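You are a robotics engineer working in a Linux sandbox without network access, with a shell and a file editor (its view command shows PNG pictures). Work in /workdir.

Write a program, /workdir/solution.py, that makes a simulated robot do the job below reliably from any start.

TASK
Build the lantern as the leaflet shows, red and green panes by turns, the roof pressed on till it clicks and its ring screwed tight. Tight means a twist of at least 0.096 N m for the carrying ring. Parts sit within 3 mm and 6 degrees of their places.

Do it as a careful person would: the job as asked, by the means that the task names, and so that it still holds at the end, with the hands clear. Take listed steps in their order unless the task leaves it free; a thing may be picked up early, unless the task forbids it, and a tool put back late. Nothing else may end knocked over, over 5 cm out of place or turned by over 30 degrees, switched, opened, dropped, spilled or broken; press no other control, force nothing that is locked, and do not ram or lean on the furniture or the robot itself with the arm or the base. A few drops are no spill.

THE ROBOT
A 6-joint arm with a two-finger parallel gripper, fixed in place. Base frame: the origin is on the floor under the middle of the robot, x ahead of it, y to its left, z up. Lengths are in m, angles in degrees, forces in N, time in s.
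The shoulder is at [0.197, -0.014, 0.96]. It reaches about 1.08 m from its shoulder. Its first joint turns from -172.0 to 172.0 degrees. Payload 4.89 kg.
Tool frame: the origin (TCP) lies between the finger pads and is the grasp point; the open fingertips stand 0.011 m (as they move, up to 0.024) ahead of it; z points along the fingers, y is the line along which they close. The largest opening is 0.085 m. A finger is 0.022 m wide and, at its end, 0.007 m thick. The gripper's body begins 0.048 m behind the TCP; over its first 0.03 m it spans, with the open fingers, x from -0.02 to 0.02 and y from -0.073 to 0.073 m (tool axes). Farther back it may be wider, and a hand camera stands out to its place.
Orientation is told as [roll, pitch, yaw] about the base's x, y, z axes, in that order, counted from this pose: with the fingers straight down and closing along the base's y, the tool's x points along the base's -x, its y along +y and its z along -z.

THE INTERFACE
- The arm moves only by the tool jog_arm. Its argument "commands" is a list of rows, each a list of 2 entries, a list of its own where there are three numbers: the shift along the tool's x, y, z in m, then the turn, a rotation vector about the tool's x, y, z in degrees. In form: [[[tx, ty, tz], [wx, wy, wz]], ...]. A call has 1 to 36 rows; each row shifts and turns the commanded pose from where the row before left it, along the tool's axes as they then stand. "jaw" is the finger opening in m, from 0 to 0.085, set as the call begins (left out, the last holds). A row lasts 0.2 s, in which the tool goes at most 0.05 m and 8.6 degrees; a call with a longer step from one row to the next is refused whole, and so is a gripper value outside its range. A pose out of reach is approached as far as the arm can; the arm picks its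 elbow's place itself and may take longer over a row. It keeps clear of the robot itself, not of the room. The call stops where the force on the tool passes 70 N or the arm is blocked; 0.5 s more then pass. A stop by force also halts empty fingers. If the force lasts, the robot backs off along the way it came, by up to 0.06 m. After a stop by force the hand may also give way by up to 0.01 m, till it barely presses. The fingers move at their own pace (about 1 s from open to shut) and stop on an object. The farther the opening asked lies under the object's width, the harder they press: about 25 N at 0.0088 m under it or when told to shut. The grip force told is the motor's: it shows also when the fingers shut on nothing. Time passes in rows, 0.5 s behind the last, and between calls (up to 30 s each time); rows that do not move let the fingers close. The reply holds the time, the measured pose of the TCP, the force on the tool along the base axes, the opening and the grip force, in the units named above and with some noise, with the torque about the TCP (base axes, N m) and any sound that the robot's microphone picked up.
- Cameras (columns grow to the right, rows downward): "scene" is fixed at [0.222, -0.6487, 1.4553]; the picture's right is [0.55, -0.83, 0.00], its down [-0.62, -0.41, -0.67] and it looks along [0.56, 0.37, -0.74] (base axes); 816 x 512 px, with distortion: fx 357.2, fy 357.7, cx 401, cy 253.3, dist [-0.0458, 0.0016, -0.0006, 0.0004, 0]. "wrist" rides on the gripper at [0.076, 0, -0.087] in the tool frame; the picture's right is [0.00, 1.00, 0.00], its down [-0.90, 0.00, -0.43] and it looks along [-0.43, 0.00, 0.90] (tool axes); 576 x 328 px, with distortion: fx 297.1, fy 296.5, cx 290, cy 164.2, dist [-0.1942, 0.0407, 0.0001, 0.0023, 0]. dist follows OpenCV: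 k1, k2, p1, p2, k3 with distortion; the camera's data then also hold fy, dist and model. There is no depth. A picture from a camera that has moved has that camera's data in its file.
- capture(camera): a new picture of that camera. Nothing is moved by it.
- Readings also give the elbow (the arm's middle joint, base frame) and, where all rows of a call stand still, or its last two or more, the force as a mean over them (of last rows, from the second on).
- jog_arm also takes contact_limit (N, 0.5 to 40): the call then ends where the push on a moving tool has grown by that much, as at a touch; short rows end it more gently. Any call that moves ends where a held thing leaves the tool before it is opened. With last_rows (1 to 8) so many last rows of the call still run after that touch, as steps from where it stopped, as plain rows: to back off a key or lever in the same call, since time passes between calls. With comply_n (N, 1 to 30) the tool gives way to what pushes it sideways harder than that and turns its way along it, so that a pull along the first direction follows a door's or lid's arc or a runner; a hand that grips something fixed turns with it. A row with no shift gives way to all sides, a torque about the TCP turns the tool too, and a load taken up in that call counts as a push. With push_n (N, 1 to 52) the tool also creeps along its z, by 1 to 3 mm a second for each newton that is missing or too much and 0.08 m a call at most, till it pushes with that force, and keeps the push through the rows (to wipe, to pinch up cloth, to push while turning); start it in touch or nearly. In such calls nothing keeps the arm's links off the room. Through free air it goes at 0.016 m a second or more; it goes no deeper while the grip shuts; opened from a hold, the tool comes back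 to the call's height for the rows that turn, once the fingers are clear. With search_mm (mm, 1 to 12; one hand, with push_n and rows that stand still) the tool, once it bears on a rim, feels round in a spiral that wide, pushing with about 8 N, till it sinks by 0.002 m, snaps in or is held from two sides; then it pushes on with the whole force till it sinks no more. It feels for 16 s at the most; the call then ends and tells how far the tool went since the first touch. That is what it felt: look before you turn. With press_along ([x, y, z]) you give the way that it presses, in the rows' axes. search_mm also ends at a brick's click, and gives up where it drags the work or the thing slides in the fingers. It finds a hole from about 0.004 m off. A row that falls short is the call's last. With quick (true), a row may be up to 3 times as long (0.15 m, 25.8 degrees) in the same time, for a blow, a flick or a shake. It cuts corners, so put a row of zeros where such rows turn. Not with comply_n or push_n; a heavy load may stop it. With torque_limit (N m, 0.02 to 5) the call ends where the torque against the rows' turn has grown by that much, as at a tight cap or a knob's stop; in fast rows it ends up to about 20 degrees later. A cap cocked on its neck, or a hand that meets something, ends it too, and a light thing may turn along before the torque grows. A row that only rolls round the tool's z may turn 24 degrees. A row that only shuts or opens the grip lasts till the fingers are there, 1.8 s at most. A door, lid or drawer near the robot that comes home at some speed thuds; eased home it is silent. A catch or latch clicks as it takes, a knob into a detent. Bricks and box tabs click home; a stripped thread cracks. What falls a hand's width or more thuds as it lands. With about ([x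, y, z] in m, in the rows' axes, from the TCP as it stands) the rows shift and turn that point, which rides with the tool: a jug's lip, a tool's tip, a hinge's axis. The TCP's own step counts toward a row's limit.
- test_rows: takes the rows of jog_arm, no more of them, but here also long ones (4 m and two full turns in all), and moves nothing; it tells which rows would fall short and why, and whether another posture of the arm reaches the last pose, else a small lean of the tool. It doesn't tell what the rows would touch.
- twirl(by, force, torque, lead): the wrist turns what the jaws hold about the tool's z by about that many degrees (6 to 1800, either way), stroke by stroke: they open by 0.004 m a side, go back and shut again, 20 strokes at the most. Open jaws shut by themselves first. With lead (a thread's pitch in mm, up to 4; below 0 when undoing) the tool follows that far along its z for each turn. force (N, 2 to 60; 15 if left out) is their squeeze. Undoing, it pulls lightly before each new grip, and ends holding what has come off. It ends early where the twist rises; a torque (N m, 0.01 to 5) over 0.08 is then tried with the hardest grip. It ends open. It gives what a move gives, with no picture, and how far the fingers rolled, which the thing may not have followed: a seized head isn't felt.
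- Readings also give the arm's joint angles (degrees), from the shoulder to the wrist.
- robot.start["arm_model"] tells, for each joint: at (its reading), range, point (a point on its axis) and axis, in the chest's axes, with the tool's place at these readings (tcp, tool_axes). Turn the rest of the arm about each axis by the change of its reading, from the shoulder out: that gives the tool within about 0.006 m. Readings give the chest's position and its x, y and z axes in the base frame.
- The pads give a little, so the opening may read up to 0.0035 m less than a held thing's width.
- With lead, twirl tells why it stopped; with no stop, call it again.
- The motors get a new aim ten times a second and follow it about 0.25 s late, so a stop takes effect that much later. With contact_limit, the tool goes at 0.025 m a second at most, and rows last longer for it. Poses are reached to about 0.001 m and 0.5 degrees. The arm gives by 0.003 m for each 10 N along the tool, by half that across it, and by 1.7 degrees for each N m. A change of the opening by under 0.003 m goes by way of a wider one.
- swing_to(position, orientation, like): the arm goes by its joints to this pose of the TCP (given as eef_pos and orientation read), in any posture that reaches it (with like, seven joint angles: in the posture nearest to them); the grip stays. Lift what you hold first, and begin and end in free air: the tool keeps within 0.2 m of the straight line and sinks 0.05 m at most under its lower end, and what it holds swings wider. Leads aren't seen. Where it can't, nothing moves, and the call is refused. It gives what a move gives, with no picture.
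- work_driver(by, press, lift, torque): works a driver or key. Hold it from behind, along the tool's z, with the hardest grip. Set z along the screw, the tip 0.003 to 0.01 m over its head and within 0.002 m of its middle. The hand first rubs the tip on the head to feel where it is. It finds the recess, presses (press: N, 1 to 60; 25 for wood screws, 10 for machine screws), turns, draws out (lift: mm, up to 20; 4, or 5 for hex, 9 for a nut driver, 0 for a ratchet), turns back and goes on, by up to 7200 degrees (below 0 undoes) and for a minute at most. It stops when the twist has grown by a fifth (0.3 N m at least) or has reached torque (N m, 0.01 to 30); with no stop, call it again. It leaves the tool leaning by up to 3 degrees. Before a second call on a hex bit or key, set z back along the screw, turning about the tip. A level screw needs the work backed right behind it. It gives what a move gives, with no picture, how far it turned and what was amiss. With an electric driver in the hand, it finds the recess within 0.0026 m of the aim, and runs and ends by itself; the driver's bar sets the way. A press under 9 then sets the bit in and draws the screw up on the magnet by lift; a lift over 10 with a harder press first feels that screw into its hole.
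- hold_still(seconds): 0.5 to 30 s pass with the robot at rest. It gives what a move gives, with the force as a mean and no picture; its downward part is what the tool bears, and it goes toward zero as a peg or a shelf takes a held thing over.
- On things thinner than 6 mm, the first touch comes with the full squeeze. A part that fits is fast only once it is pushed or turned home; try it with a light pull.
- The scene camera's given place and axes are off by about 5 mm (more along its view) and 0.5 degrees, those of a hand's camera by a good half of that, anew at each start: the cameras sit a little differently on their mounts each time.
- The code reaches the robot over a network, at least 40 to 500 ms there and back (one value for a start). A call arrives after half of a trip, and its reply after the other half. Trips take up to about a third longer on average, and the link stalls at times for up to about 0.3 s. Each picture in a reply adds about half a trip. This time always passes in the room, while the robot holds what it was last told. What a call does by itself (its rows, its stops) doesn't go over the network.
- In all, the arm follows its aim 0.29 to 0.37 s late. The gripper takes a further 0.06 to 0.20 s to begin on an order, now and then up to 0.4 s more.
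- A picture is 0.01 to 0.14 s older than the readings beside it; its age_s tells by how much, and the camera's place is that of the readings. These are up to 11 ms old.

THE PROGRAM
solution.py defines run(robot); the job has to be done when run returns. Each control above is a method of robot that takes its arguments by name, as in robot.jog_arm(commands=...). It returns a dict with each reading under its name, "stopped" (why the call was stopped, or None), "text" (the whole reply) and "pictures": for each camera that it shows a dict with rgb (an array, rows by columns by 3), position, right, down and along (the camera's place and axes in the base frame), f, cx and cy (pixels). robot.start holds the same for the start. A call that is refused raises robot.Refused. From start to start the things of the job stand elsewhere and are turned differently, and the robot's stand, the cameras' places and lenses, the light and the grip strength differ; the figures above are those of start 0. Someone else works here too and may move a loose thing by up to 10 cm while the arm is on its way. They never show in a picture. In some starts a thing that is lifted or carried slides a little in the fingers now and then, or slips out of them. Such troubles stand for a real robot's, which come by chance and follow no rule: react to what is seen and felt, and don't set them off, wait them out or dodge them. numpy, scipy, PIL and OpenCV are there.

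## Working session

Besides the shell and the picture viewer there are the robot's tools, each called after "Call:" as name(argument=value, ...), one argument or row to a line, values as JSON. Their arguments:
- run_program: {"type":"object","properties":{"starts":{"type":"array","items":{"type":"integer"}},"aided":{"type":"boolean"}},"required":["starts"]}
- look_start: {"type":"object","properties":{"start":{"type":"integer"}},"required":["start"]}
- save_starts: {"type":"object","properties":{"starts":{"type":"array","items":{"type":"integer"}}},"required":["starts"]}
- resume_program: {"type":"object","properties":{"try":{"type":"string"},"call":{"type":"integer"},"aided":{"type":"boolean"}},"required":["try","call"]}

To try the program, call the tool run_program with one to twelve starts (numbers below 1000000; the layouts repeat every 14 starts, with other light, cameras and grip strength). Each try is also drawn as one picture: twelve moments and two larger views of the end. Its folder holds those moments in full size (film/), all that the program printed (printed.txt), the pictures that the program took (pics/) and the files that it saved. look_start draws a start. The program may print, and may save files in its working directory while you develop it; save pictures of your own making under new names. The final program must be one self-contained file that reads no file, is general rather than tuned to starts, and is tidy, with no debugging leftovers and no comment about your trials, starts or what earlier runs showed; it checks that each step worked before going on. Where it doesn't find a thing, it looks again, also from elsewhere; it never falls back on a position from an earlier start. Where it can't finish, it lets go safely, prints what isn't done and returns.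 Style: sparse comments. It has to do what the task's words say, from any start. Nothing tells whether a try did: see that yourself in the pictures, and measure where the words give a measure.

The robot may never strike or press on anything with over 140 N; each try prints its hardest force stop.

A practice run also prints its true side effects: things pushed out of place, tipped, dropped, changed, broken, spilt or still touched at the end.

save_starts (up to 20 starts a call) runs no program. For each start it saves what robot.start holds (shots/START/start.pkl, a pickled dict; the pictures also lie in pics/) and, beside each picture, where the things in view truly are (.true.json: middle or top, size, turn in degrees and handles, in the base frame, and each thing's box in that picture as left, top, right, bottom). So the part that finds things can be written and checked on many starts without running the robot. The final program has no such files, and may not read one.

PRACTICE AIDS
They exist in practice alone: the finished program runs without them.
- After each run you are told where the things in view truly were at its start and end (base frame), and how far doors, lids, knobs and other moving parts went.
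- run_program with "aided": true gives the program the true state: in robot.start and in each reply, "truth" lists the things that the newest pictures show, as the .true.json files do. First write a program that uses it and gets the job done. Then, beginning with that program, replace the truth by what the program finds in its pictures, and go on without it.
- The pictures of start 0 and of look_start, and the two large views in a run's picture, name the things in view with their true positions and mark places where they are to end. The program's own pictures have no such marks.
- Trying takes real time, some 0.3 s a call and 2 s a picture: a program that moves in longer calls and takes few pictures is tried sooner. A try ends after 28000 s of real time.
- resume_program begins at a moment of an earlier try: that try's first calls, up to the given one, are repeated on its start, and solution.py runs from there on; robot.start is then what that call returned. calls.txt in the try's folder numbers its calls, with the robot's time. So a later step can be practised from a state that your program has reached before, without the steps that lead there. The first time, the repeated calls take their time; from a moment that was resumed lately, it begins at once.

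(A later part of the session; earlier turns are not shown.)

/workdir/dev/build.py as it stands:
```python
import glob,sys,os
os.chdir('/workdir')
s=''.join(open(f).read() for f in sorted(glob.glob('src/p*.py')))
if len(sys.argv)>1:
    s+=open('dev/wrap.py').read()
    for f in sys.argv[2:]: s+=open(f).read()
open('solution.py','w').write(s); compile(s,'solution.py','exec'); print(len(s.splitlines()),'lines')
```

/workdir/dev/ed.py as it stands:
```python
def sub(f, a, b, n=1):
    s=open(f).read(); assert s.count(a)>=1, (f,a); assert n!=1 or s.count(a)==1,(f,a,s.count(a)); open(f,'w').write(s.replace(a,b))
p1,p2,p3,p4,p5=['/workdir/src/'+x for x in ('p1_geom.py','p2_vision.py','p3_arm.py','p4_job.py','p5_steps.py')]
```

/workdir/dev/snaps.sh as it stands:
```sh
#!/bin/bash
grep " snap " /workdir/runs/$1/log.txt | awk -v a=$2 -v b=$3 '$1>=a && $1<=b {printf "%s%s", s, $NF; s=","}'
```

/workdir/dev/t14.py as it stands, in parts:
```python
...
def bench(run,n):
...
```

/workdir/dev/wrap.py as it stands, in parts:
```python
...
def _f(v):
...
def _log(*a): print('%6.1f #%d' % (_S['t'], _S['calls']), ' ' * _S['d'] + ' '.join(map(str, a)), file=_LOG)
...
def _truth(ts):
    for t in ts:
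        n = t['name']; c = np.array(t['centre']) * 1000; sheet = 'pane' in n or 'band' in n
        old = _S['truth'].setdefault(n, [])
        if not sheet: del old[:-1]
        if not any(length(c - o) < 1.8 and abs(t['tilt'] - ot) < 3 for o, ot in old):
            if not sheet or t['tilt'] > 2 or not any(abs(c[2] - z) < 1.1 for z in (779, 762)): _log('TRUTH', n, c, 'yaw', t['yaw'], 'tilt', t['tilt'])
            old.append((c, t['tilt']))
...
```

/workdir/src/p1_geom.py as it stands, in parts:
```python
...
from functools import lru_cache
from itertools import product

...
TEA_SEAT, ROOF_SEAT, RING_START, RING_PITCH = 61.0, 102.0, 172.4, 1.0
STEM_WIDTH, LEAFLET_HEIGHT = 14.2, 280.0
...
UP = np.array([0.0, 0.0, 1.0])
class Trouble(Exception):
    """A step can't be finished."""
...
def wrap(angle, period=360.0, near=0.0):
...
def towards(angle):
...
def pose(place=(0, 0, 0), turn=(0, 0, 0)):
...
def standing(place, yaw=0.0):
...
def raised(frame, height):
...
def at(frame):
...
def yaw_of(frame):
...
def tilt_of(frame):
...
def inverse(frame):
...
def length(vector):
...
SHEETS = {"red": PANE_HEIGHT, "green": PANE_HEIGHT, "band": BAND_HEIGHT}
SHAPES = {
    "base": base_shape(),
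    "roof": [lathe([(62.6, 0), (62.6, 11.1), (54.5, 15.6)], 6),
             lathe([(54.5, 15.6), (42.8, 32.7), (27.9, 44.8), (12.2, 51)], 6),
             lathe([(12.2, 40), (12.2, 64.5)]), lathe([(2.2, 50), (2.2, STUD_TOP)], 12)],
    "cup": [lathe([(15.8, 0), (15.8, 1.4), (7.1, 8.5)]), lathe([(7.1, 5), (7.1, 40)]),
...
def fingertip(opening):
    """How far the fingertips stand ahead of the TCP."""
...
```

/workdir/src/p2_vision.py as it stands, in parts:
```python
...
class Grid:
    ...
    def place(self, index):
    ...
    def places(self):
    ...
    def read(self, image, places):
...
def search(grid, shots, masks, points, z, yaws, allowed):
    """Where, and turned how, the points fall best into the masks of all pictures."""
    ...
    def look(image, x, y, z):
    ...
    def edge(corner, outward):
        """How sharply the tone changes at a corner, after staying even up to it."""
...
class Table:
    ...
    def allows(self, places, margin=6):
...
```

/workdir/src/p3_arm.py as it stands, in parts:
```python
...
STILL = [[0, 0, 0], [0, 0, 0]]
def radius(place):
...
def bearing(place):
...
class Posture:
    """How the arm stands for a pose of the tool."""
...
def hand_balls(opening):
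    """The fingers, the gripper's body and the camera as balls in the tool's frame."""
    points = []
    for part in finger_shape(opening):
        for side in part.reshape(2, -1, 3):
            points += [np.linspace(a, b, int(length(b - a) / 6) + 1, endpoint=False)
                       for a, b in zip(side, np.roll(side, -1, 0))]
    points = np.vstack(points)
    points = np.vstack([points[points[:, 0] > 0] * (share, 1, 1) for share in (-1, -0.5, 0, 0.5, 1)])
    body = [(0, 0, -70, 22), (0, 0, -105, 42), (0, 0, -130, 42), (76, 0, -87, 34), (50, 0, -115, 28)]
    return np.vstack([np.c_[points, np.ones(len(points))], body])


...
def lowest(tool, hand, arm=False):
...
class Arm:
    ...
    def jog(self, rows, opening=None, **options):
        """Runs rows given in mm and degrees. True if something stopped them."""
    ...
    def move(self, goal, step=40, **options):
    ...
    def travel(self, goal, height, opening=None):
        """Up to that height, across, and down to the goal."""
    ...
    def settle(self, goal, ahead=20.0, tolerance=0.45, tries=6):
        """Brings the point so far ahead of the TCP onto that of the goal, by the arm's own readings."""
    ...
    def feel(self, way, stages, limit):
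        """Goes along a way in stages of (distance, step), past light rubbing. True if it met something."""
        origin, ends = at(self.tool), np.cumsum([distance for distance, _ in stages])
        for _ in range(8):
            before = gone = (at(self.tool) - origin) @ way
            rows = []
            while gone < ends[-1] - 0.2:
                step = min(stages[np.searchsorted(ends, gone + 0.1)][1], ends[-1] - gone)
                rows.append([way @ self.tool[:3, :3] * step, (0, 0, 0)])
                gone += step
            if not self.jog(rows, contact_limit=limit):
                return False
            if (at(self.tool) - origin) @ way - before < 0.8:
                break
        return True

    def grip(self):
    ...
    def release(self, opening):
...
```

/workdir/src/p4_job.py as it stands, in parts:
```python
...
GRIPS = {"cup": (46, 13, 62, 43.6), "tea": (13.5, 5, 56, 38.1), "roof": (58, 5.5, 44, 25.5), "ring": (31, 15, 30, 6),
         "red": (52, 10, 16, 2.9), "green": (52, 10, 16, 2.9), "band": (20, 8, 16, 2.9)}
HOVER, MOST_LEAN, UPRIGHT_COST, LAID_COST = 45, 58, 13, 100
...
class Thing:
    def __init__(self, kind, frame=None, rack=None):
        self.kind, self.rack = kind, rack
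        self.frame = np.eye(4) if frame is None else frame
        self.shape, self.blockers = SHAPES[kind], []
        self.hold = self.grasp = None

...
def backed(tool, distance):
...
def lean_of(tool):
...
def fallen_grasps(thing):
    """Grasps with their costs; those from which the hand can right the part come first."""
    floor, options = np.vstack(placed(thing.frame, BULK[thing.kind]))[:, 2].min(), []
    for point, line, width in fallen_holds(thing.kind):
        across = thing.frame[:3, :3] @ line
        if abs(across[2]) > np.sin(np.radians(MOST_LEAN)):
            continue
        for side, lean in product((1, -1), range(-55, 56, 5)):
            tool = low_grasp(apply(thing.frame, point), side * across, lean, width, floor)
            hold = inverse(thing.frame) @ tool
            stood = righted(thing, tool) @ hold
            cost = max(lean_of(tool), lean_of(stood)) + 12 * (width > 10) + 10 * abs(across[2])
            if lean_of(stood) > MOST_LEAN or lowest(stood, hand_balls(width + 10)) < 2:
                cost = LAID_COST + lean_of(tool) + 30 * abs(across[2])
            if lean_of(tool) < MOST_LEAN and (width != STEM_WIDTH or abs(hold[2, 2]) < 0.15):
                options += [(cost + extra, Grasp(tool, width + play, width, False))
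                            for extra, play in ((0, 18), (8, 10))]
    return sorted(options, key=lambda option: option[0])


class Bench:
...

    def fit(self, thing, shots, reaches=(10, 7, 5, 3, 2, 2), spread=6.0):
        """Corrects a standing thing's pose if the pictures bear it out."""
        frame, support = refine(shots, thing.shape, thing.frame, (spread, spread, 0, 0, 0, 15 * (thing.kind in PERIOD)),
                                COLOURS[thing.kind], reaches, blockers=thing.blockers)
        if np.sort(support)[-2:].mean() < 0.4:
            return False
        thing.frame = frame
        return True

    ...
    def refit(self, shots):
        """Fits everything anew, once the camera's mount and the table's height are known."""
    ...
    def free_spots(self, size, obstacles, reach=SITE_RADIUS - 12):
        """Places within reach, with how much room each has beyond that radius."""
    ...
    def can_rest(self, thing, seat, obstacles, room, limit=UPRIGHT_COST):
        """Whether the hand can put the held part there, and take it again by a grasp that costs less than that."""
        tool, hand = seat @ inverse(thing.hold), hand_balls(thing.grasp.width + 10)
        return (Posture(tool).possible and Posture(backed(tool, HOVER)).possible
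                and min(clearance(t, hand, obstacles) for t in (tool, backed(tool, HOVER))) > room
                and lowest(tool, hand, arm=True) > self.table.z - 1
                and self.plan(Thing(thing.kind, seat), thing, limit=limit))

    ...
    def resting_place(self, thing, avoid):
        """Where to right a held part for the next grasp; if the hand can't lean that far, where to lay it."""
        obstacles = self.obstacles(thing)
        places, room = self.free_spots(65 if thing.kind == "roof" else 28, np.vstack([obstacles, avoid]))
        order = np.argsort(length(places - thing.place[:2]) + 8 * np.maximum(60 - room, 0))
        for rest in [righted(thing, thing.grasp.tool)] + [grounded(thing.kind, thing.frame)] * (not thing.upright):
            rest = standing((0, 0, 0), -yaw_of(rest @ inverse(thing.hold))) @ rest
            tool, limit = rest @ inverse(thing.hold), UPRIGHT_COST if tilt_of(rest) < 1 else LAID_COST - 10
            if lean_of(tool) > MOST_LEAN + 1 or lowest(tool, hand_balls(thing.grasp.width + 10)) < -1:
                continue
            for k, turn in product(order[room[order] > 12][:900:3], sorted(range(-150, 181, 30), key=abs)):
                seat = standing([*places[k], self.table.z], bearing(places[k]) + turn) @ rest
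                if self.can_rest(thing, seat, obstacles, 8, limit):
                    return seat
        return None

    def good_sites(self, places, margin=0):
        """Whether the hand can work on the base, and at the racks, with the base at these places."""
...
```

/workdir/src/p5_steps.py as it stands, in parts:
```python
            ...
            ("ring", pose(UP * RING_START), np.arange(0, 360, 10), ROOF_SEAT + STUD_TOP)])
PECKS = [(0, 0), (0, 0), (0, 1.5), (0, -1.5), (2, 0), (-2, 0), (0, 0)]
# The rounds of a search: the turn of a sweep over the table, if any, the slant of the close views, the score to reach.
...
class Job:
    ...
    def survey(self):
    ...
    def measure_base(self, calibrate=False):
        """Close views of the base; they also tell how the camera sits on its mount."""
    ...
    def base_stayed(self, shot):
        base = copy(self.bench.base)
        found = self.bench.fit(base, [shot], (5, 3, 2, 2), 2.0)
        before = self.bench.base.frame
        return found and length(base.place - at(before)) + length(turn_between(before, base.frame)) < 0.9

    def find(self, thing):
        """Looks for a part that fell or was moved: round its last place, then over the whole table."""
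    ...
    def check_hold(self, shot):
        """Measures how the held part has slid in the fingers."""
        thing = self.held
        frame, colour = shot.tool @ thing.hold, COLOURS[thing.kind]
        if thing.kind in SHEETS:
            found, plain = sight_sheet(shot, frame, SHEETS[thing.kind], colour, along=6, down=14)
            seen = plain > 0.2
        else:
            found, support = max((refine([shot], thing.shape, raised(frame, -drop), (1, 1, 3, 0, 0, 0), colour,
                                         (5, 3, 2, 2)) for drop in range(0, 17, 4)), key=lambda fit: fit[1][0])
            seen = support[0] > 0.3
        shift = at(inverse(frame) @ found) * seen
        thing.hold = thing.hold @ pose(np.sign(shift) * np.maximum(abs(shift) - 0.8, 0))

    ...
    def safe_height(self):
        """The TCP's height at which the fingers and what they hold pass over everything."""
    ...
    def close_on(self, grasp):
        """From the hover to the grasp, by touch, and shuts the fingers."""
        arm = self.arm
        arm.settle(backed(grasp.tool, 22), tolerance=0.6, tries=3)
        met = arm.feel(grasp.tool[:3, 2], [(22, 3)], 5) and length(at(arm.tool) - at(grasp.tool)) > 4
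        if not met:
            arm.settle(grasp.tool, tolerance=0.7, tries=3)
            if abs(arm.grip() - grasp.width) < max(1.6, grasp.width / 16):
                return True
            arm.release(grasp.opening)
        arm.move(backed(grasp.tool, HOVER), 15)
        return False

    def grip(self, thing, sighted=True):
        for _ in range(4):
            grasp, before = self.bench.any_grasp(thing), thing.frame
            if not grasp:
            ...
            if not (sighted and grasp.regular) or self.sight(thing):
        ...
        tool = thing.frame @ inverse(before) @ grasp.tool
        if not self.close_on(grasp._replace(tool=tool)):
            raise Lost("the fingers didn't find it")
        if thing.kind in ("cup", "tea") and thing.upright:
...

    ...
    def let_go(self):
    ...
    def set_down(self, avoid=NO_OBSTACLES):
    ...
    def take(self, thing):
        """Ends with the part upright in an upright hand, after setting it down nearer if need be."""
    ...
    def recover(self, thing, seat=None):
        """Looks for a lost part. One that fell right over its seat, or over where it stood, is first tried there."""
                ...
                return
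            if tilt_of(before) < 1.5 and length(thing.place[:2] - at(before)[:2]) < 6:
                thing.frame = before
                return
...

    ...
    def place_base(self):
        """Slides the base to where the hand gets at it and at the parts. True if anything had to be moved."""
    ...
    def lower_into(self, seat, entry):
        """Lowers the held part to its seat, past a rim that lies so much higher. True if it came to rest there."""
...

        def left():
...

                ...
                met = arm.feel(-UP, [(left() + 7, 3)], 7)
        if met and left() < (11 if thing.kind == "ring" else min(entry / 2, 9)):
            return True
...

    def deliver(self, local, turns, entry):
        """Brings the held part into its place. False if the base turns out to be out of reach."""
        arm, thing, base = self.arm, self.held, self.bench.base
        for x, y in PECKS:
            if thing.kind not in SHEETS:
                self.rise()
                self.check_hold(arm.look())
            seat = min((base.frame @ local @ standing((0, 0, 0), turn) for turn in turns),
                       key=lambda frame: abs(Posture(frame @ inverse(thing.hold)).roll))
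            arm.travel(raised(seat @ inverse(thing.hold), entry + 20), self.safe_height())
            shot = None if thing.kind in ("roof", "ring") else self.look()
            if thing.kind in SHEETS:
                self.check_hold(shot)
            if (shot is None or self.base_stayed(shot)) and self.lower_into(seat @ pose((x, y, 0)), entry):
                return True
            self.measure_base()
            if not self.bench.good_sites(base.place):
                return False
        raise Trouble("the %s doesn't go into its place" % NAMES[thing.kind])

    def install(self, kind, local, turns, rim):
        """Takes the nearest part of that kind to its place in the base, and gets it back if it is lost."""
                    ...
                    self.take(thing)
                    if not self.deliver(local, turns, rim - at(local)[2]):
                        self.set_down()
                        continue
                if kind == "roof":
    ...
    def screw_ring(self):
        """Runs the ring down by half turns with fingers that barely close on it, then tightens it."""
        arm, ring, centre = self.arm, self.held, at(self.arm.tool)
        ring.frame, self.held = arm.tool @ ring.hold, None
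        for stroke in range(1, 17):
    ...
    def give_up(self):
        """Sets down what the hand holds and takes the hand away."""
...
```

View /workdir/v/a.png

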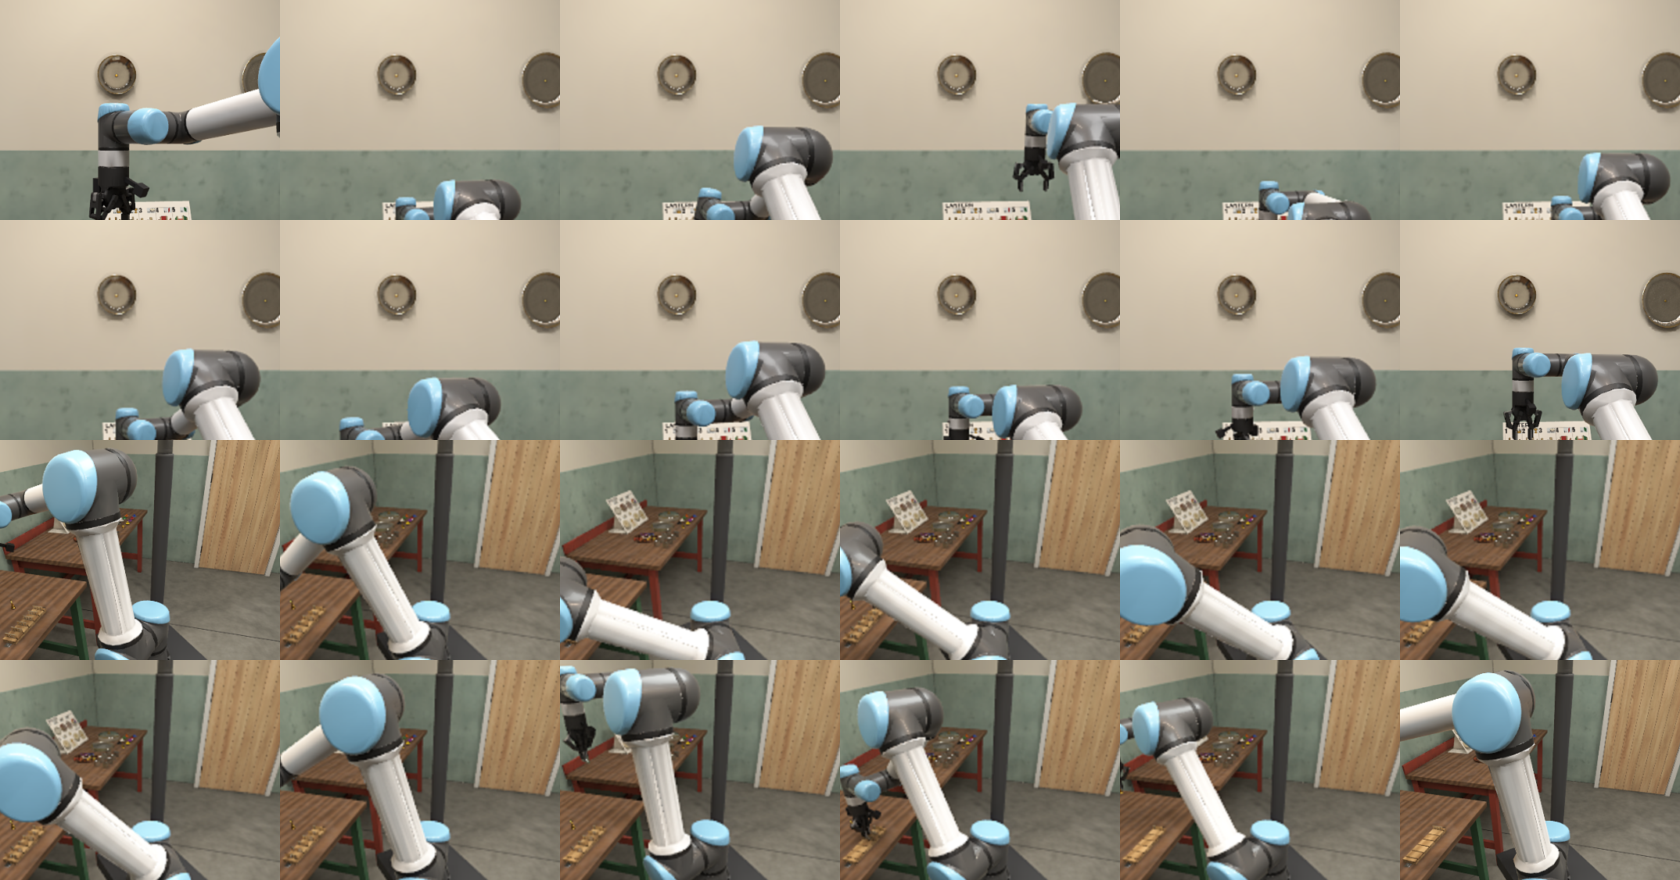

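```bash
cd /workdir && cat > dev/widths.py <<'E'
import glob,re,sys
from collections import defaultdict
D=defaultdict(list)
for f in sorted(glob.glob('/workdir/runs/0*/log.txt')):
    r=f.split('/')[3]
    if not any(r.startswith(p) for p in sys.argv[1:]): continue
    g=None;L=open(f).read().splitlines()
    for i,l in enumerate(L):
        m=re.search(r'>grip (\w+)@<\S+ \S+ (\S+) \S+ t(\d+)',l)
        if m: th=m.groups(); g=None
        m=re.search(r' grip  -> (\S+)',l)
        if m: g=float(m[1])
        m=re.search(r'close_on \(<\S+ \S+ (\S+) \S+ t(\d+).*>,(\S+?),(\S+?),False\) -> (\w+)',l)
        if m:
            slip=any('left the tool' in x or 'slipped' in x for x in L[i:i+4])
            D[th[0] if th[0] not in('red','green') else 'pane',m[4],'rack' if float(th[1])>752 and th[0] in('red','green','band') else ''].append(('%.0f'%g if g is not None else 'met')+'/'+m[2]+('S' if slip else ''))
for k,v in sorted(D.items()): print(k,' '.join(v))
E
python3 dev/widths.py 025 026 027
```

```text
('band', '2.90', '') 3/0 0/0 0/0 0/0
('band', '2.90', 'rack') 3/0 0/29 0/38 3/0
('band', '53.00', '') 3/42 53/45 53/45S 53/35 53/45
('band', '53.00', 'rack') 58/45 59/45 53/45 53/45 53/0 53/0 59/45 0/45 53/45 53/40 0/45 59/45 0/20 53/0 53/25 53/45 53/0 0/45 0/45 53/45S 53/45 58/45 58/45 53/40
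('cup', '14.20', '') 19/5 19/5 19/5 19/5 19/5
('cup', '43.60', '') 0/3 44/40 44/2 44/25 44/33 44/33 43/45 44/40
('pane', '2.90', 'rack') 3/24 3/45 3/45 3/45
('pane', '53.00', '') 52/15 53/45 53/45 53/45S 53/45 53/45 52/0S 0/0 53/0 53/35 53/5 53/45 52/0 53/45 53/45 53/35 53/45 53/12 53/45
('pane', '53.00', 'rack') 53/5 53/0 53/0 53/10 53/45 53/10 52/5 53/0 53/0 53/0 57/0 53/0 0/35 53/35 53/6S 53/45
('pane', '62.00', 'rack') 62/0 62/5 62/0 62/0
('ring', '35.00', '') 35/55 36/55 35/55 35/55 35/1 36/1S 34/55 35/0 35/1 35/55S 35/55 35/1 35/55 33/50
```

```bash
cd /workdir && python3 - <<'E'
exec(open('/workdir/dev/ed.py').read())
sub(p3,'''    body = [(0, 0, -70, 22), (0, 0, -105, 42), (0, 0, -130, 42), (76, 0, -87, 34), (50, 0, -115, 28)]
    return np.vstack([np.c_[points, np.ones(len(points))], body])''','''    body = [(0, 0, -70, 22), (0, 0, -125, 55), (76, 0, -87, 34), (50, 0, -115, 28)]
    collar = [(*(towards(angle) * 40 - UP * 94), 17) for angle in range(0, 360, 24)]
    return np.vstack([np.c_[points, np.ones(len(points))], body, collar])''')
sub(p4,'"band": (20, 8, 16, 2.9)}','"band": (20, 10, 16, 2.9)}')
sub(p4,'''        self.shape, self.blockers = SHAPES[kind], []
''','''        self.shape, self.blockers, self.tried = SHAPES[kind], [], []
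''')
sub(p4,'''            if lean_of(tool) < MOST_LEAN and (width''','''            cost += 25 * sum(length(at(tool) - at(old)) < 12 and tool[:3, 2] @ old[:3, 2] > 0.94 for old in thing.tried)
            if lean_of(tool) < MOST_LEAN and (width''')
sub(p4,'''"""Grasps with their costs; those from which the hand can right the part come first."""''','''"""Grasps with their costs; first come those that aren't tried yet and from which the hand can right the part."""''')
sub(p4,"and lowest(tool, hand, arm=True) > self.table.z - 1\n","and lowest(tool, hand, arm=True) > self.table.z - 4\n")
sub(p4,"hand_balls(thing.grasp.width + 10)) < -1:","hand_balls(thing.grasp.width + 10)) < -4:")
sub(p4,'''        order = np.argsort(length(places - thing.place[:2]) + 8 * np.maximum(60 - room, 0))
''','''        order = np.argsort(length(places - thing.place[:2]) + 8 * np.maximum(60 - room, 0)
                           + 400 * ~self.table.allows(places, 100))
''')
sub(p5,'''        arm = self.arm
        arm.settle(backed(grasp.tool, 22), tolerance=0.6, tries=3)
        met = arm.feel(grasp.tool[:3, 2], [(22, 3)], 5) and length(at(arm.tool) - at(grasp.tool)) > 4
        if not met:
            arm.settle(grasp.tool, tolerance=0.7, tries=3)
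            if abs(arm.grip() - grasp.width) < max(1.6, grasp.width / 16):
                return True
            arm.release(grasp.opening)
        arm.move(backed(grasp.tool, HOVER), 15)
        return False
''','''        arm, slack = self.arm, 6 if grasp.width == STEM_WIDTH else max(1.6, grasp.width / 16)
        if not arm.move(backed(grasp.tool, 22), 8, contact_limit=8):
            arm.settle(backed(grasp.tool, 22), tolerance=0.6, tries=3)
            arm.feel(grasp.tool[:3, 2], [(22, 3)], 5)
        # What lies flat leaves the tips little to hold: they start low, and rise while they shut on a rack's edge.
        for rise in [0] if grasp.regular else [-1.5, -0.3, 0.9, 2.1]:
            if length(at(arm.tool) - at(grasp.tool)) > 4:
                break
            arm.settle(raised(grasp.tool, rise), tolerance=0.7, tries=3 if grasp.regular else 1)
            excess = arm.grip() - grasp.width
            if abs(excess) < slack:
                return True
            arm.release(grasp.opening)
            if excess < 0:
                break
        arm.move(backed(grasp.tool, HOVER), 15)
        return False
''')
sub(p5,'''        if not self.close_on(grasp._replace(tool=tool)):
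''','''        thing.tried.append(tool)
        if not self.close_on(grasp._replace(tool=tool)):
''')
sub(p5,"along=6, down=14)","along=6, down=16)")
sub(p5,'''            if tilt_of(before) < 1.5 and length(thing.place[:2] - at(before)[:2]) < 6:
''','''            guided = thing.kind not in SHEETS or thing.place[2] < at(before)[2] + 22
            if guided and tilt_of(before) < 1.5 and length(thing.place[:2] - at(before)[:2]) < 6:
''')
sub(p5,"if met and left() < (11 if thing.kind == \"ring\" else min(entry / 2, 9)):","if met and (thing.kind == \"ring\" or left() < min(entry / 2, 9)):")
sub(p5,'''        arm, ring, centre = self.arm, self.held, at(self.arm.tool)
''','''        arm, ring, (height, behind, _, width) = self.arm, self.held, GRIPS["ring"]
        centre = np.r_[at(arm.tool)[:2], self.bench.base.place[2] + RING_START + height - behind + fingertip(width)]
''')
E
grep -h "lower_into  -> True" -B2 runs/027_start10[0-9]/log.txt | grep -E "feel.*<\S+ \S+ 9[4-9]" | sed 's/.*->//' | head; python3 -c "
exec(open('src/p1_geom.py').read()); print(740+RING_START+31-15+fingertip(6))"
```

```text
 True <803.0 -326.3 952.9 y-37.8 t0.0> F[-0.8 -1.   0.3]
 True <825.1 -293.8 952.8 y-30.9 t0.1> F[1.8 0.  0.5]
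 True <812.3 -331.1 953.0 y-37.5 t0.1> F[ 1.3 -0.3 -0.8]
 True <761.6 -295.3 953.3 y-36.8 t0.2> F[-0.4  0.5  0.9]
 True <764.3 -259.7 952.9 y-29.1 t0.3> F[ 0.5  0.4 -0.4]
 True <758.7 -332.0 952.9 y-33.3 t0.4> F[1.  0.1 0.7]
 True <748.2 -218.7 952.8 y-29.4 t0.4> F[1.  0.  0.1]
 True <601.9 -263.9 952.9 y-43.9 t0.6> F[-0.4 -0.5 -0.8]
 True <869.6 -140.5 953.0 y-18.5 t0.5> F[ 0.1  0.1 -0.1]
952.345293151012
```

```bash
cd /workdir && for f in runs/01[6-9]*/log.txt runs/02*/log.txt; do awk -v f=$f '/>install/ {k=$4; sub(/,.*/,"",k)} />seek_base/ {printf "%s:%s@%d ", substr(f,6,3) "s" substr(f,15,3), k, $1}' $f; done | fold -w 200; echo; for f in runs/01[6-9]*/log.txt runs/02*/log.txt; do awk -v f=$f '/>install/ {k=$4; sub(/,.*/,"",k)} /base_stayed.*False/ {printf "%s:%s@%d ", substr(f,6,3) "s" substr(f,15,3), k, $1}' $f; done | fold -w 200
```

```text
017s2/l:@73 017s5/l:@88 024s30/:@81 024s30/:@112 024s31/:@51 024s31/:@133 025s44/:@78 025s45/:@33 025s52/:cup@399 025s52/:cup@661 026s66/:band@852 026s69/:ring@1306 026s69/:ring@1348 026s69/:ring@1390
 027s100:@85 027s101:@51 027s103:@75 027s109:@67 
017s2/l:green@519 017s2/l:band@813 024s29/:band@476 025s45/:band@925 025s50/:band@728 025s51/:green@905 026s62/:green@1229 026s62/:green@1769 026s65/:band@1002 026s66/:band@837 026s69/:green@705 026s6
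9/:band@1008 027s103:band@626 027s103:band@649 027s103:band@672 027s103:band@695 027s103:band@717 027s104:red@273 027s104:band@594 
```

```bash
cd /workdir && grep -h -B1 "base_stayed.*False" runs/027_start10[34]/log.txt runs/024_start29/log.txt runs/017_start2/log.txt | grep refine | sed 's/  */ /g' | cut -c1-120; python3 dev/sn.py a.png 2 1 027_start103:$(dev/snaps.sh 027_start103 625 627),$(dev/snaps.sh 027_start103 648 650)
```

```text
 626.9 #323 refine <811.6 -331.4 740.2 y62.6 t0.0> [0.38] d<-0.4 0.1 0.0 y0.0 t0.0>
 649.6 #331 refine <811.8 -331.4 740.2 y62.7 t0.0> [0.36] d<-0.5 -0.1 0.0 y0.0 t0.0>
 672.4 #339 refine <811.8 -331.3 740.2 y62.7 t0.0> [0.28] d<-0.4 -0.1 0.0 y0.1 t0.0>
 695.1 #347 refine <811.9 -331.3 740.2 y62.6 t0.0> [0.35] d<-0.1 -0.2 0.0 y-0.0 t0.0>
 717.8 #355 refine <811.8 -330.9 740.2 y62.6 t0.0> [0.34] d<0.1 0.1 0.0 y-0.2 t0.0>
 273.1 #150 refine <762.6 -295.3 739.6 y21.9 t0.0> [0.92] d<-0.2 0.7 0.0 y-0.2 t0.0>
 594.9 #324 refine <761.6 -294.4 739.6 y23.0 t0.0> [0.96] d<-0.8 1.9 0.0 y0.9 t0.0>
 476.3 #276 refine <839.1 -270.7 739.8 y46.8 t0.0> [0.9] d<1.8 0.9 0.0 y-0.5 t0.0>
 519.7 #258 refine <802.1 -328.8 740.3 y17.5 t0.0> [0.95] d<0.8 -0.6 0.0 y0.0 t0.0>
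 813.1 #399 refine <802.1 -328.9 740.3 y17.6 t0.0> [0.92] d<0.7 -0.5 0.0 y0.0 t0.0>
```

View /workdir/v/a.png

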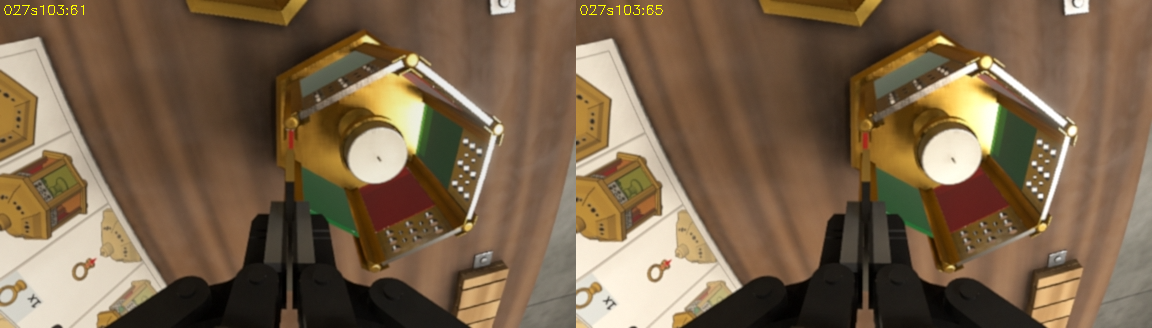

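```bash
cd /workdir && python3 - <<'E'
exec(open('/workdir/dev/ed.py').read())
sub(p4,"reaches=(10, 7, 5, 3, 2, 2), spread=6.0):","reaches=(10, 7, 5, 3, 2, 2), spread=6.0, least=0.4):")
sub(p4,"if np.sort(support)[-2:].mean() < 0.4:","if np.sort(support)[-2:].mean() < least:")
sub(p5,"(5, 3, 2, 2), 2.0)","(5, 3, 2, 2), 2.0, 0.22)")
s=open(p5).read(); a=s.index("    def deliver("); b=s.index("    def install(")
s=s[:a]+'''    def deliver(self, local, turns, entry):
        """Brings the held part into its place. False if it doesn't go in, or the base has left the hand's reach."""
        arm, thing, base = self.arm, self.held, self.bench.base
        for measured in range(3):
            if thing.kind not in SHEETS:
                self.rise()
                self.check_hold(arm.look())
            seat = min((base.frame @ local @ standing((0, 0, 0), turn) for turn in turns),
                       key=lambda frame: abs(Posture(frame @ inverse(thing.hold)).roll))
            arm.travel(raised(seat @ inverse(thing.hold), entry + 20), self.safe_height())
            shot = None if thing.kind in ("roof", "ring") else self.look()
            if thing.kind in SHEETS:
                self.check_hold(shot)
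            if shot is None or measured == 2 or self.base_stayed(shot):
                return self.lower_into(seat, entry)
            self.measure_base()
            if not self.bench.good_sites(base.place):
                return False

'''+s[b:]
open(p5,'w').write(s)
sub(p5,'''        for _ in range(8):
            thing = next(filter''','''        pecks = cycle(PECKS)
        for _ in range(12):
            thing = next(filter''')
sub(p5,'''                    if not self.deliver(local, turns, rim - at(local)[2]):
                        self.set_down()
''','''                    if not self.deliver(local @ pose(next(pecks)), turns, rim - at(local)[2]):
                        self.set_down()
                        self.measure_base()
''')
sub(p5,"PECKS = [(0, 0), (0, 0), (0, 1.5), (0, -1.5), (2, 0), (-2, 0), (0, 0)]","PECKS = [(0, 0, 0)] * 3 + [(0, 1.5, 0), (0, -1.5, 0), (0, 0, 0), (1.5, 0, 0), (-1.5, 0, 0)]")
sub(p5,'''if met and (thing.kind == "ring" or left() < min(entry / 2, 9)):''','''if met and (left() > -5 if thing.kind == "ring" else left() < min(entry / 2, 9)):''')
sub(p1,"from itertools import product","from itertools import cycle, product")
E
cat > dev/x_flat.py <<'E'

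# sheets are dropped so that they lie flat, then stood up again; nothing is built
def _build(self):
    overview = self.survey(); self.place_base(); self.measure_base(calibrate=True); self.bench.refit(overview)
    b, arm = self.bench, self.arm; rnd = np.random.default_rng(int(abs(at(b.base.frame)).sum() * 1000))
    sheets = [t for t in b.loose if t.kind in SHEETS]
    panes = sorted([t for t in sheets if t.kind != 'band'], key=lambda t: radius(t.place))[:4]
    bands = sorted([t for t in sheets if t.kind == 'band'], key=lambda t: radius(t.place))[:3]
    for k in range(COUNT):
        thing = (panes[k % len(panes)] if k % 3 != 2 else bands[k // 3 % len(bands)])
        try:
            try:
                self.take(thing)
                self.rise()
                obstacles = b.obstacles(thing); places, room = b.free_spots(60, obstacles); places = places[room > 10]
                if thing.kind == 'band' and rnd.random() < .7: p = np.r_[b.slots[-1].place[:2] + rnd.normal(size=2) * 3, b.table.z + 22]; yaw = yaw_of(arm.tool)
                else: p = np.r_[places[rnd.integers(len(places))], b.table.z + 6]; yaw = bearing(p) + rnd.uniform(-90, 90)
                arm.travel(standing(p, yaw + 180 * (abs(wrap(yaw_of(thing.hold) )) > 90)) @ pose(turn=(rnd.choice([-1, 1]) * 14, 0, 0)) @ inverse(thing.hold), self.safe_height())
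                arm.holding = False; _log('DROP', thing.kind, 'flat', _f(arm.tool @ thing.hold))
                arm.jog([STILL] * 3, opening=16); arm.move(raised(arm.tool, 30))
            except Lost: pass
            for n in range(8):
                try:
                    if n or self.held:
                        self.recover(thing) if n else (self.let_go(), self.find(thing))
                    self.take(thing); _log('DONE', thing.kind); self.set_down(); break
                except Lost: pass
            else: raise Trouble('tries')
        except Trouble as e:
            _log('FAIL', thing.kind, e)
            if self.held: self.give_up(); self.held = None
            for l in (panes, bands):
                if thing in l: l.remove(thing)
            if not panes or not bands: return
Job.build = _build
_lg = Job.let_go
def _lg2(self):
    t = self.held
    if t.kind in SHEETS and not t.grasp.regular and self.arm.holding:
        _log('PRE', _f(self.arm.tool @ t.hold), _f(inverse(t.hold))); self.arm.look(); _lg(self); self.arm.look()
    else: _lg(self)
Job.let_go = _lg2
COUNT = 7
E
sed -i 's/^    for t in ts:$/    for t in ts:/' dev/wrap.py; python3 dev/build.py dev dev/x_flat.py; timeout 900 python3 dev/t7.py | tail -16 | cut -c1-150
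```

```text
1842 lines
0  | 0.2
1  | cup:l12,408 tea:l21,423 red:l6,slot 1.0
2  tea:l0,130 drag 177 l12 | cup:l3,366 red:l6,slot 0.5
3  park 91 l33 cup:l48,496 drag 140 l0 | tea:l6,351 red:l6,slot red:l15,slot 3.6
4  drag 33 l0 | 0.3
5  drag 64 l0 | tea:l3,137 red:l6,slot red:l18,slot 0.5
6  | cup:l12,301 tea:l3,360 0.3
7  | tea:l21,322 red:l6,slot 0.6
8  | 0.2
9  | cup:l6,127 red:l6,slot red:l18,slot 0.3
10  drag 30 l0 | 0.5
11  | tea:l15,225 0.4
12  | red:l6,slot red:l18,slot 0.2
13  | tea:l9,285 0.3
```

Call:
run_program(
  starts=[56,57,60,62,63,65,66,68],
  aided=true,
)

```text
start 56: the program ran to its end; ended at 1457 s after 652 calls; force stops 0; side effects: none; picture: runs/028_start56/film.png
truly, at the start (base frame, m): lantern base middle [0.681, -0.349, 0.795], turned -113.0 degrees; red glass pane middle [0.841, -0.035, 0.779], turned -45.0 degrees; red glass pane middle [0.813, -0.064, 0.779], turned -45.0 degrees; green glass pane middle [0.785, -0.092, 0.779], turned -45.0 degrees; red glass pane middle [0.757, -0.12, 0.779], turned -45.0 degrees; green glass pane middle [0.728, -0.148, 0.779], turned -45.0 degrees; green glass pane middle [0.7, -0.177, 0.779], turned -45.0 degrees; pierced band middle [0.46, -0.417, 0.762], turned -45.0 degrees; pierced band middle [0.431, -0.445, 0.762], turned -45.0 degrees; pierced band middle [0.403, -0.474, 0.762], turned -45.0 degrees; pierced band middle [0.375, -0.502, 0.762], turned -45.0 degrees; pierced band middle [0.346, -0.53, 0.762], turned -45.0 degrees; pierced band middle [0.318, -0.559, 0.762], turned -45.0 degrees; candle cup middle [0.898, -0.125, 0.765], turned -2.0 degrees; tea light middle [0.859, -0.205, 0.748], turned -41.0 degrees; lantern roof middle [0.6, -0.54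, 0.777], turned 127.0 degrees
truly, at the end (base frame, m): lantern base middle [0.681, -0.349, 0.795], turned -113.0 degrees; red glass pane middle [0.841, -0.035, 0.779], turned -45.0 degrees; red glass pane middle [0.813, -0.064, 0.779], turned -45.0 degrees; green glass pane middle [0.458, -0.416, 0.779], turned 135.0 degrees; red glass pane middle [0.433, -0.446, 0.779], turned -45.0 degrees; green glass pane middle [0.729, -0.148, 0.779], turned 135.0 degrees; green glass pane middle [0.699, -0.176, 0.779], turned 135.0 degrees; pierced band middle [0.444, -0.609, 0.754], turned -58.0 degrees; pierced band middle [0.358, -0.686, 0.754], turned 113.0 degrees; pierced band middle [0.403, -0.474, 0.762], turned -45.0 degrees; pierced band middle [0.375, -0.502, 0.762], turned -45.0 degrees; pierced band middle [0.346, -0.53, 0.762], turned -45.0 degrees; pierced band middle [0.318, -0.559, 0.762], turned -45.0 degrees; candle cup middle [0.898, -0.125, 0.765], turned -2.0 degrees; tea light middle [0.859, -0.205, 0.748], turned -41.0 degrees; lantern roof middle [0.6, -0.54, 0.777], turned 127.0 degrees

start 57: the program ran to its end; ended at 1456 s after 570 calls; force stops 0; side effects: none; picture: runs/028_start57/film.png
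truly, at the start (base frame, m): lantern base middle [0.838, -0.272, 0.795], turned -133.0 degrees; red glass pane middle [0.983, 0.035, 0.779], turned -45.0 degrees; red glass pane middle [0.955, 0.007, 0.779], turned -45.0 degrees; green glass pane middle [0.926, -0.021, 0.779], turned -45.0 degrees; red glass pane middle [0.898, -0.05, 0.779], turned -45.0 degrees; green glass pane middle [0.87, -0.078, 0.779], turned -45.0 degrees; green glass pane middle [0.841, -0.106, 0.779], turned -45.0 degrees; pierced band middle [0.601, -0.346, 0.762], turned -45.0 degrees; pierced band middle [0.573, -0.375, 0.762], turned -45.0 degrees; pierced band middle [0.544, -0.403, 0.762], turned -45.0 degrees; pierced band middle [0.516, -0.431, 0.762], turned -45.0 degrees; pierced band middle [0.488, -0.46, 0.762], turned -45.0 degrees; pierced band middle [0.46, -0.488, 0.762], turned -45.0 degrees; candle cup middle [1.008, -0.034, 0.765], turned 44.0 degrees; tea light middle [1.064, -0.084, 0.748], turned -134.0 degrees; lantern roof middle [0.722, -0.455, 0.777], turned 28.0 degrees
truly, at the end (base frame, m): lantern base middle [0.828, -0.264, 0.795], turned -129.0 degrees; red glass pane middle [0.983, 0.035, 0.779], turned -45.0 degrees; red glass pane middle [0.955, 0.007, 0.779], turned -45.0 degrees; green glass pane middle [0.516, -0.431, 0.779], turned -45.0 degrees; red glass pane middle [0.489, -0.46, 0.779], turned 135.0 degrees; green glass pane middle [0.87, -0.078, 0.779], turned 135.0 degrees; green glass pane middle [0.843, -0.107, 0.779], turned -45.0 degrees; pierced band middle [0.601, -0.346, 0.762], turned -45.0 degrees; pierced band middle [0.573, -0.375, 0.762], turned -45.0 degrees; pierced band middle [0.544, -0.403, 0.762], turned -45.0 degrees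; pierced band middle [0.573, -0.543, 0.754], turned -47.0 degrees; pierced band middle [0.441, -0.65, 0.754], turned -60.0 degrees; pierced band middle [0.46, -0.488, 0.762], turned -45.0 degrees; candle cup middle [1.008, -0.034, 0.765], turned 44.0 degrees; tea light middle [1.064, -0.084, 0.748], turned -134.0 degrees; lantern roof middle [0.722, -0.455, 0.777], turned 28.0 degrees

start 60: the program ran to its end; ended at 971 s after 389 calls; force stops 0; side effects: none; picture: runs/028_start60/film.png
truly, at the start (base frame, m): lantern base middle [0.834, -0.338, 0.795], turned 50.0 degrees; red glass pane middle [0.877, 0.0, 0.779], turned -45.0 degrees; red glass pane middle [0.849, -0.028, 0.779], turned -45.0 degrees; green glass pane middle [0.82, -0.057, 0.779], turned -45.0 degrees; red glass pane middle [0.792, -0.085, 0.779], turned -45.0 degrees; green glass pane middle [0.764, -0.113, 0.779], turned -45.0 degrees; green glass pane middle [0.735, -0.141, 0.779], turned -45.0 degrees; pierced band middle [0.495, -0.382, 0.762], turned -45.0 degrees; pierced band middle [0.467, -0.41, 0.762], turned -45.0 degrees; pierced band middle [0.438, -0.438, 0.762], turned -45.0 degrees; pierced band middle [0.41, -0.467, 0.762], turned -45.0 degrees; pierced band middle [0.382, -0.495, 0.762], turned -45.0 degrees; pierced band middle [0.354, -0.523, 0.762], turned -45.0 degrees; candle cup middle [0.909, -0.077, 0.765], turned 53.0 degrees; tea light middle [0.508, -0.242, 0.748], turned -136.0 degrees; lantern roof middle [0.582, -0.639, 0.777], turned -68.0 degrees
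truly, at the end (base frame, m): lantern base middle [0.809, -0.321, 0.795], turned 60.0 degrees; red glass pane middle [0.877, 0.0, 0.779], turned -45.0 degrees; red glass pane middle [0.849, -0.028, 0.779], turned -45.0 degrees; green glass pane middle [0.821, -0.057, 0.779], turned 135.0 degrees; red glass pane middle [0.61, -0.316, 0.771], turned 150.0 degrees; green glass pane middle [0.765, -0.114, 0.779], turned -45.0 degrees; green glass pane middle [0.736, -0.142, 0.779], turned 135.0 degrees; pierced band middle [0.495, -0.382, 0.762], turned -45.0 degrees; pierced band middle [0.479, -0.394, 0.758], turned -45.0 degrees; pierced band middle [0.439, -0.44, 0.762], turned 135.0 degrees; pierced band middle [0.41, -0.467, 0.762], turned -45.0 degrees; pierced band middle [0.382, -0.495, 0.762], turned -45.0 degrees; pierced band middle [0.354, -0.523, 0.762], turned -45.0 degrees; candle cup middle [0.909, -0.077, 0.765], turned 53.0 degrees; tea light middle [0.508, -0.242, 0.748], turned -136.0 degrees; lantern roof middle [0.582, -0.639, 0.777], turned -68.0 degrees

start 62: the program ran to its end; ended at 1206 s after 504 calls; force stops 0; side effects: none; picture: runs/028_start62/film.png
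truly, at the start (base frame, m): lantern base middle [0.763, -0.296, 0.795], turned -38.0 degrees; red glass pane middle [0.948, 0.0, 0.779], turned -45.0 degrees; red glass pane middle [0.919, -0.028, 0.779], turned -45.0 degrees; green glass pane middle [0.891, -0.057, 0.779], turned -45.0 degrees; red glass pane middle [0.863, -0.085, 0.779], turned -45.0 degrees; green glass pane middle [0.834, -0.113, 0.779], turned -45.0 degrees; green glass pane middle [0.806, -0.141, 0.779], turned -45.0 degrees; pierced band middle [0.566, -0.382, 0.762], turned -45.0 degrees; pierced band middle [0.537, -0.41, 0.762], turned -45.0 degrees; pierced band middle [0.509, -0.438, 0.762], turned -45.0 degrees; pierced band middle [0.481, -0.467, 0.762], turned -45.0 degrees; pierced band middle [0.453, -0.495, 0.762], turned -45.0 degrees; pierced band middle [0.424, -0.523, 0.762], turned -45.0 degrees; candle cup middle [0.981, -0.288, 0.765], turned -101.0 degrees; tea light middle [0.967, -0.182, 0.748], turned 154.0 degrees; lantern roof middle [0.618, -0.559, 0.777], turned 113.0 degrees
truly, at the end (base frame, m):

start 63: the program ran to its end; ended at 1362 s after 612 calls; force stops 0; side effects: none; picture: runs/028_start63/film.png
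truly, at the start (base frame, m): lantern base middle [0.764, -0.259, 0.795], turned -139.0 degrees; red glass pane middle [0.983, 0.035, 0.779], turned -45.0 degrees; red glass pane middle [0.955, 0.007, 0.779], turned -45.0 degrees; green glass pane middle [0.926, -0.021, 0.779], turned -45.0 degrees; red glass pane middle [0.898, -0.05, 0.779], turned -45.0 degrees; green glass pane middle [0.87, -0.078, 0.779], turned -45.0 degrees; green glass pane middle [0.841, -0.106, 0.779], turned -45.0 degrees; pierced band middle [0.601, -0.346, 0.762], turned -45.0 degrees; pierced band middle [0.573, -0.375, 0.762], turned -45.0 degrees; pierced band middle [0.544, -0.403, 0.762], turned -45.0 degrees; pierced band middle [0.516, -0.431, 0.762], turned -45.0 degrees; pierced band middle [0.488, -0.46, 0.762], turned -45.0 degrees; pierced band middle [0.46, -0.488, 0.762], turned -45.0 degrees; candle cup middle [0.92, -0.24, 0.765], turned -16.0 degrees; tea light middle [1.018, -0.277, 0.748], turned -19.0 degrees; lantern roof middle [0.726, -0.53, 0.777], turned 107.0 degrees
truly, at the end (base frame, m): lantern base middle [0.764, -0.259, 0.795], turned -139.0 degrees; red glass pane middle [0.983, 0.035, 0.779], turned -45.0 degrees; red glass pane middle [0.955, 0.007, 0.779], turned -45.0 degrees; green glass pane middle [0.516, -0.432, 0.779], turned -45.0 degrees; red glass pane middle [0.488, -0.46, 0.779], turned -45.0 degrees; green glass pane middle [0.869, -0.078, 0.779], turned -45.0 degrees; green glass pane middle [0.842, -0.106, 0.779], turned -45.0 degrees; pierced band middle [0.601, -0.346, 0.762], turned -45.0 degrees; pierced band middle [0.573, -0.375, 0.762], turned -45.0 degrees; pierced band middle [0.544, -0.403, 0.762], turned -45.0 degrees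; pierced band middle [0.334, -0.687, 0.754], turned 112.0 degrees; pierced band middle [0.562, -0.554, 0.754], turned 132.0 degrees; pierced band middle [0.46, -0.488, 0.762], turned -45.0 degrees; candle cup middle [0.92, -0.24, 0.765], turned -16.0 degrees; tea light middle [1.018, -0.277, 0.748], turned -19.0 degrees; lantern roof middle [0.726, -0.53, 0.777], turned 107.0 degrees

start 65: the program ran to its end; ended at 1261 s after 587 calls; force stops 0; side effects: none; picture: runs/028_start65/film.png
truly, at the start (base frame, m): lantern base middle [0.748, -0.218, 0.795], turned 151.0 degrees; red glass pane middle [1.018, 0.071, 0.779], turned -45.0 degrees; red glass pane middle [0.99, 0.042, 0.779], turned -45.0 degrees; green glass pane middle [0.962, 0.014, 0.779], turned -45.0 degrees; red glass pane middle [0.933, -0.014, 0.779], turned -45.0 degrees; green glass pane middle [0.905, -0.042, 0.779], turned -45.0 degrees; green glass pane middle [0.877, -0.071, 0.779], turned -45.0 degrees; pierced band middle [0.636, -0.311, 0.762], turned -45.0 degrees; pierced band middle [0.608, -0.339, 0.762], turned -45.0 degrees; pierced band middle [0.58, -0.368, 0.762], turned -45.0 degrees; pierced band middle [0.552, -0.396, 0.762], turned -45.0 degrees; pierced band middle [0.523, -0.424, 0.762], turned -45.0 degrees; pierced band middle [0.495, -0.453, 0.762], turned -45.0 degrees; candle cup middle [0.896, -0.425, 0.765], turned -104.0 degrees; tea light middle [0.911, -0.247, 0.748], turned 19.0 degrees; lantern roof middle [0.711, -0.488, 0.777], turned -150.0 degrees
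truly, at the end (base frame, m): lantern base middle [0.748, -0.218, 0.795], turned 151.0 degrees; red glass pane middle [1.018, 0.071, 0.779], turned -45.0 degrees; red glass pane middle [0.99, 0.042, 0.779], turned -45.0 degrees; green glass pane middle [0.495, -0.453, 0.779], turned 135.0 degrees; red glass pane middle [0.523, -0.425, 0.779], turned 135.0 degrees; green glass pane middle [0.906, -0.043, 0.779], turned -45.0 degrees; green glass pane middle [0.878, -0.071, 0.779], turned 135.0 degrees; pierced band middle [0.636, -0.311, 0.762], turned -45.0 degrees; pierced band middle [0.608, -0.339, 0.762], turned -45.0 degrees; pierced band middle [0.58, -0.368, 0.762], turned -45.0 degrees; pierced band middle [0.552, -0.396, 0.762], turned -45.0 degrees; pierced band middle [0.382, -0.664, 0.754], turned -64.0 degrees; pierced band middle [0.465, -0.602, 0.754], turned 124.0 degrees; candle cup middle [0.896, -0.425, 0.765], turned -104.0 degrees; tea light middle [0.911, -0.247, 0.748], turned 19.0 degrees; lantern roof middle [0.711, -0.488, 0.777], turned -150.0 degrees

start 66: the program ran to its end; ended at 1257 s after 559 calls; force stops 0; side effects: none; picture: runs/028_start66/film.png
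truly, at the start (base frame, m): lantern base middle [0.618, -0.238, 0.795], turned -33.0 degrees; red glass pane middle [0.841, -0.035, 0.779], turned -45.0 degrees; red glass pane middle [0.813, -0.064, 0.779], turned -45.0 degrees; green glass pane middle [0.785, -0.092, 0.779], turned -45.0 degrees; red glass pane middle [0.757, -0.12, 0.779], turned -45.0 degrees; green glass pane middle [0.728, -0.148, 0.779], turned -45.0 degrees; green glass pane middle [0.7, -0.177, 0.779], turned -45.0 degrees; pierced band middle [0.46, -0.417, 0.762], turned -45.0 degrees; pierced band middle [0.431, -0.445, 0.762], turned -45.0 degrees; pierced band middle [0.403, -0.474, 0.762], turned -45.0 degrees; pierced band middle [0.375, -0.502, 0.762], turned -45.0 degrees; pierced band middle [0.346, -0.53, 0.762], turned -45.0 degrees; pierced band middle [0.318, -0.559, 0.762], turned -45.0 degrees; candle cup middle [0.883, -0.182, 0.765], turned 113.0 degrees; tea light middle [0.802, 0.014, 0.748], turned -141.0 degrees; lantern roof middle [0.598, -0.537, 0.777], turned 167.0 degrees
truly, at the end (base frame, m): lantern base middle [0.604, -0.257, 0.795], turned -41.0 degrees; red glass pane middle [0.841, -0.035, 0.779], turned -45.0 degrees; red glass pane middle [0.813, -0.064, 0.779], turned -45.0 degrees; green glass pane middle [0.46, -0.418, 0.779], turned 135.0 degrees; red glass pane middle [0.431, -0.445, 0.779], turned -45.0 degrees; green glass pane middle [0.728, -0.148, 0.779], turned -45.0 degrees; green glass pane middle [0.699, -0.176, 0.779], turned 136.0 degrees; pierced band middle [0.683, -0.399, 0.754], turned -3.0 degrees; pierced band middle [0.513, -0.676, 0.754], turned 124.0 degrees; pierced band middle [0.403, -0.474, 0.762], turned -45.0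 degrees; pierced band middle [0.375, -0.502, 0.762], turned -45.0 degrees; pierced band middle [0.346, -0.53, 0.762], turned -45.0 degrees; pierced band middle [0.318, -0.559, 0.762], turned -45.0 degrees; candle cup middle [0.883, -0.182, 0.765], turned 113.0 degrees; tea light middle [0.802, 0.014, 0.748], turned -141.0 degrees; lantern roof middle [0.598, -0.537, 0.777], turned 167.0 degrees

start 68: the program ran to its end; ended at 1946 s after 743 calls; force stops 0; side effects: none; picture: runs/028_start68/film.png
truly, at the start (base frame, m): lantern base middle [0.75, -0.146, 0.795], turned 3.0 degrees; red glass pane middle [1.018, 0.071, 0.779], turned -45.0 degrees; red glass pane middle [0.99, 0.042, 0.779], turned -45.0 degrees; green glass pane middle [0.962, 0.014, 0.779], turned -45.0 degrees; red glass pane middle [0.933, -0.014, 0.779], turned -45.0 degrees; green glass pane middle [0.905, -0.042, 0.779], turned -45.0 degrees; green glass pane middle [0.877, -0.071, 0.779], turned -45.0 degrees; pierced band middle [0.636, -0.311, 0.762], turned -45.0 degrees; pierced band middle [0.608, -0.339, 0.762], turned -45.0 degrees; pierced band middle [0.58, -0.368, 0.762], turned -45.0 degrees; pierced band middle [0.552, -0.396, 0.762], turned -45.0 degrees; pierced band middle [0.523, -0.424, 0.762], turned -45.0 degrees; pierced band middle [0.495, -0.453, 0.762], turned -45.0 degrees; candle cup middle [0.929, -0.266, 0.765], turned 127.0 degrees; tea light middle [0.95, -0.158, 0.748], turned -144.0 degrees; lantern roof middle [0.693, -0.456, 0.777], turned 123.0 degrees
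truly, at the end (base frame, m):
```

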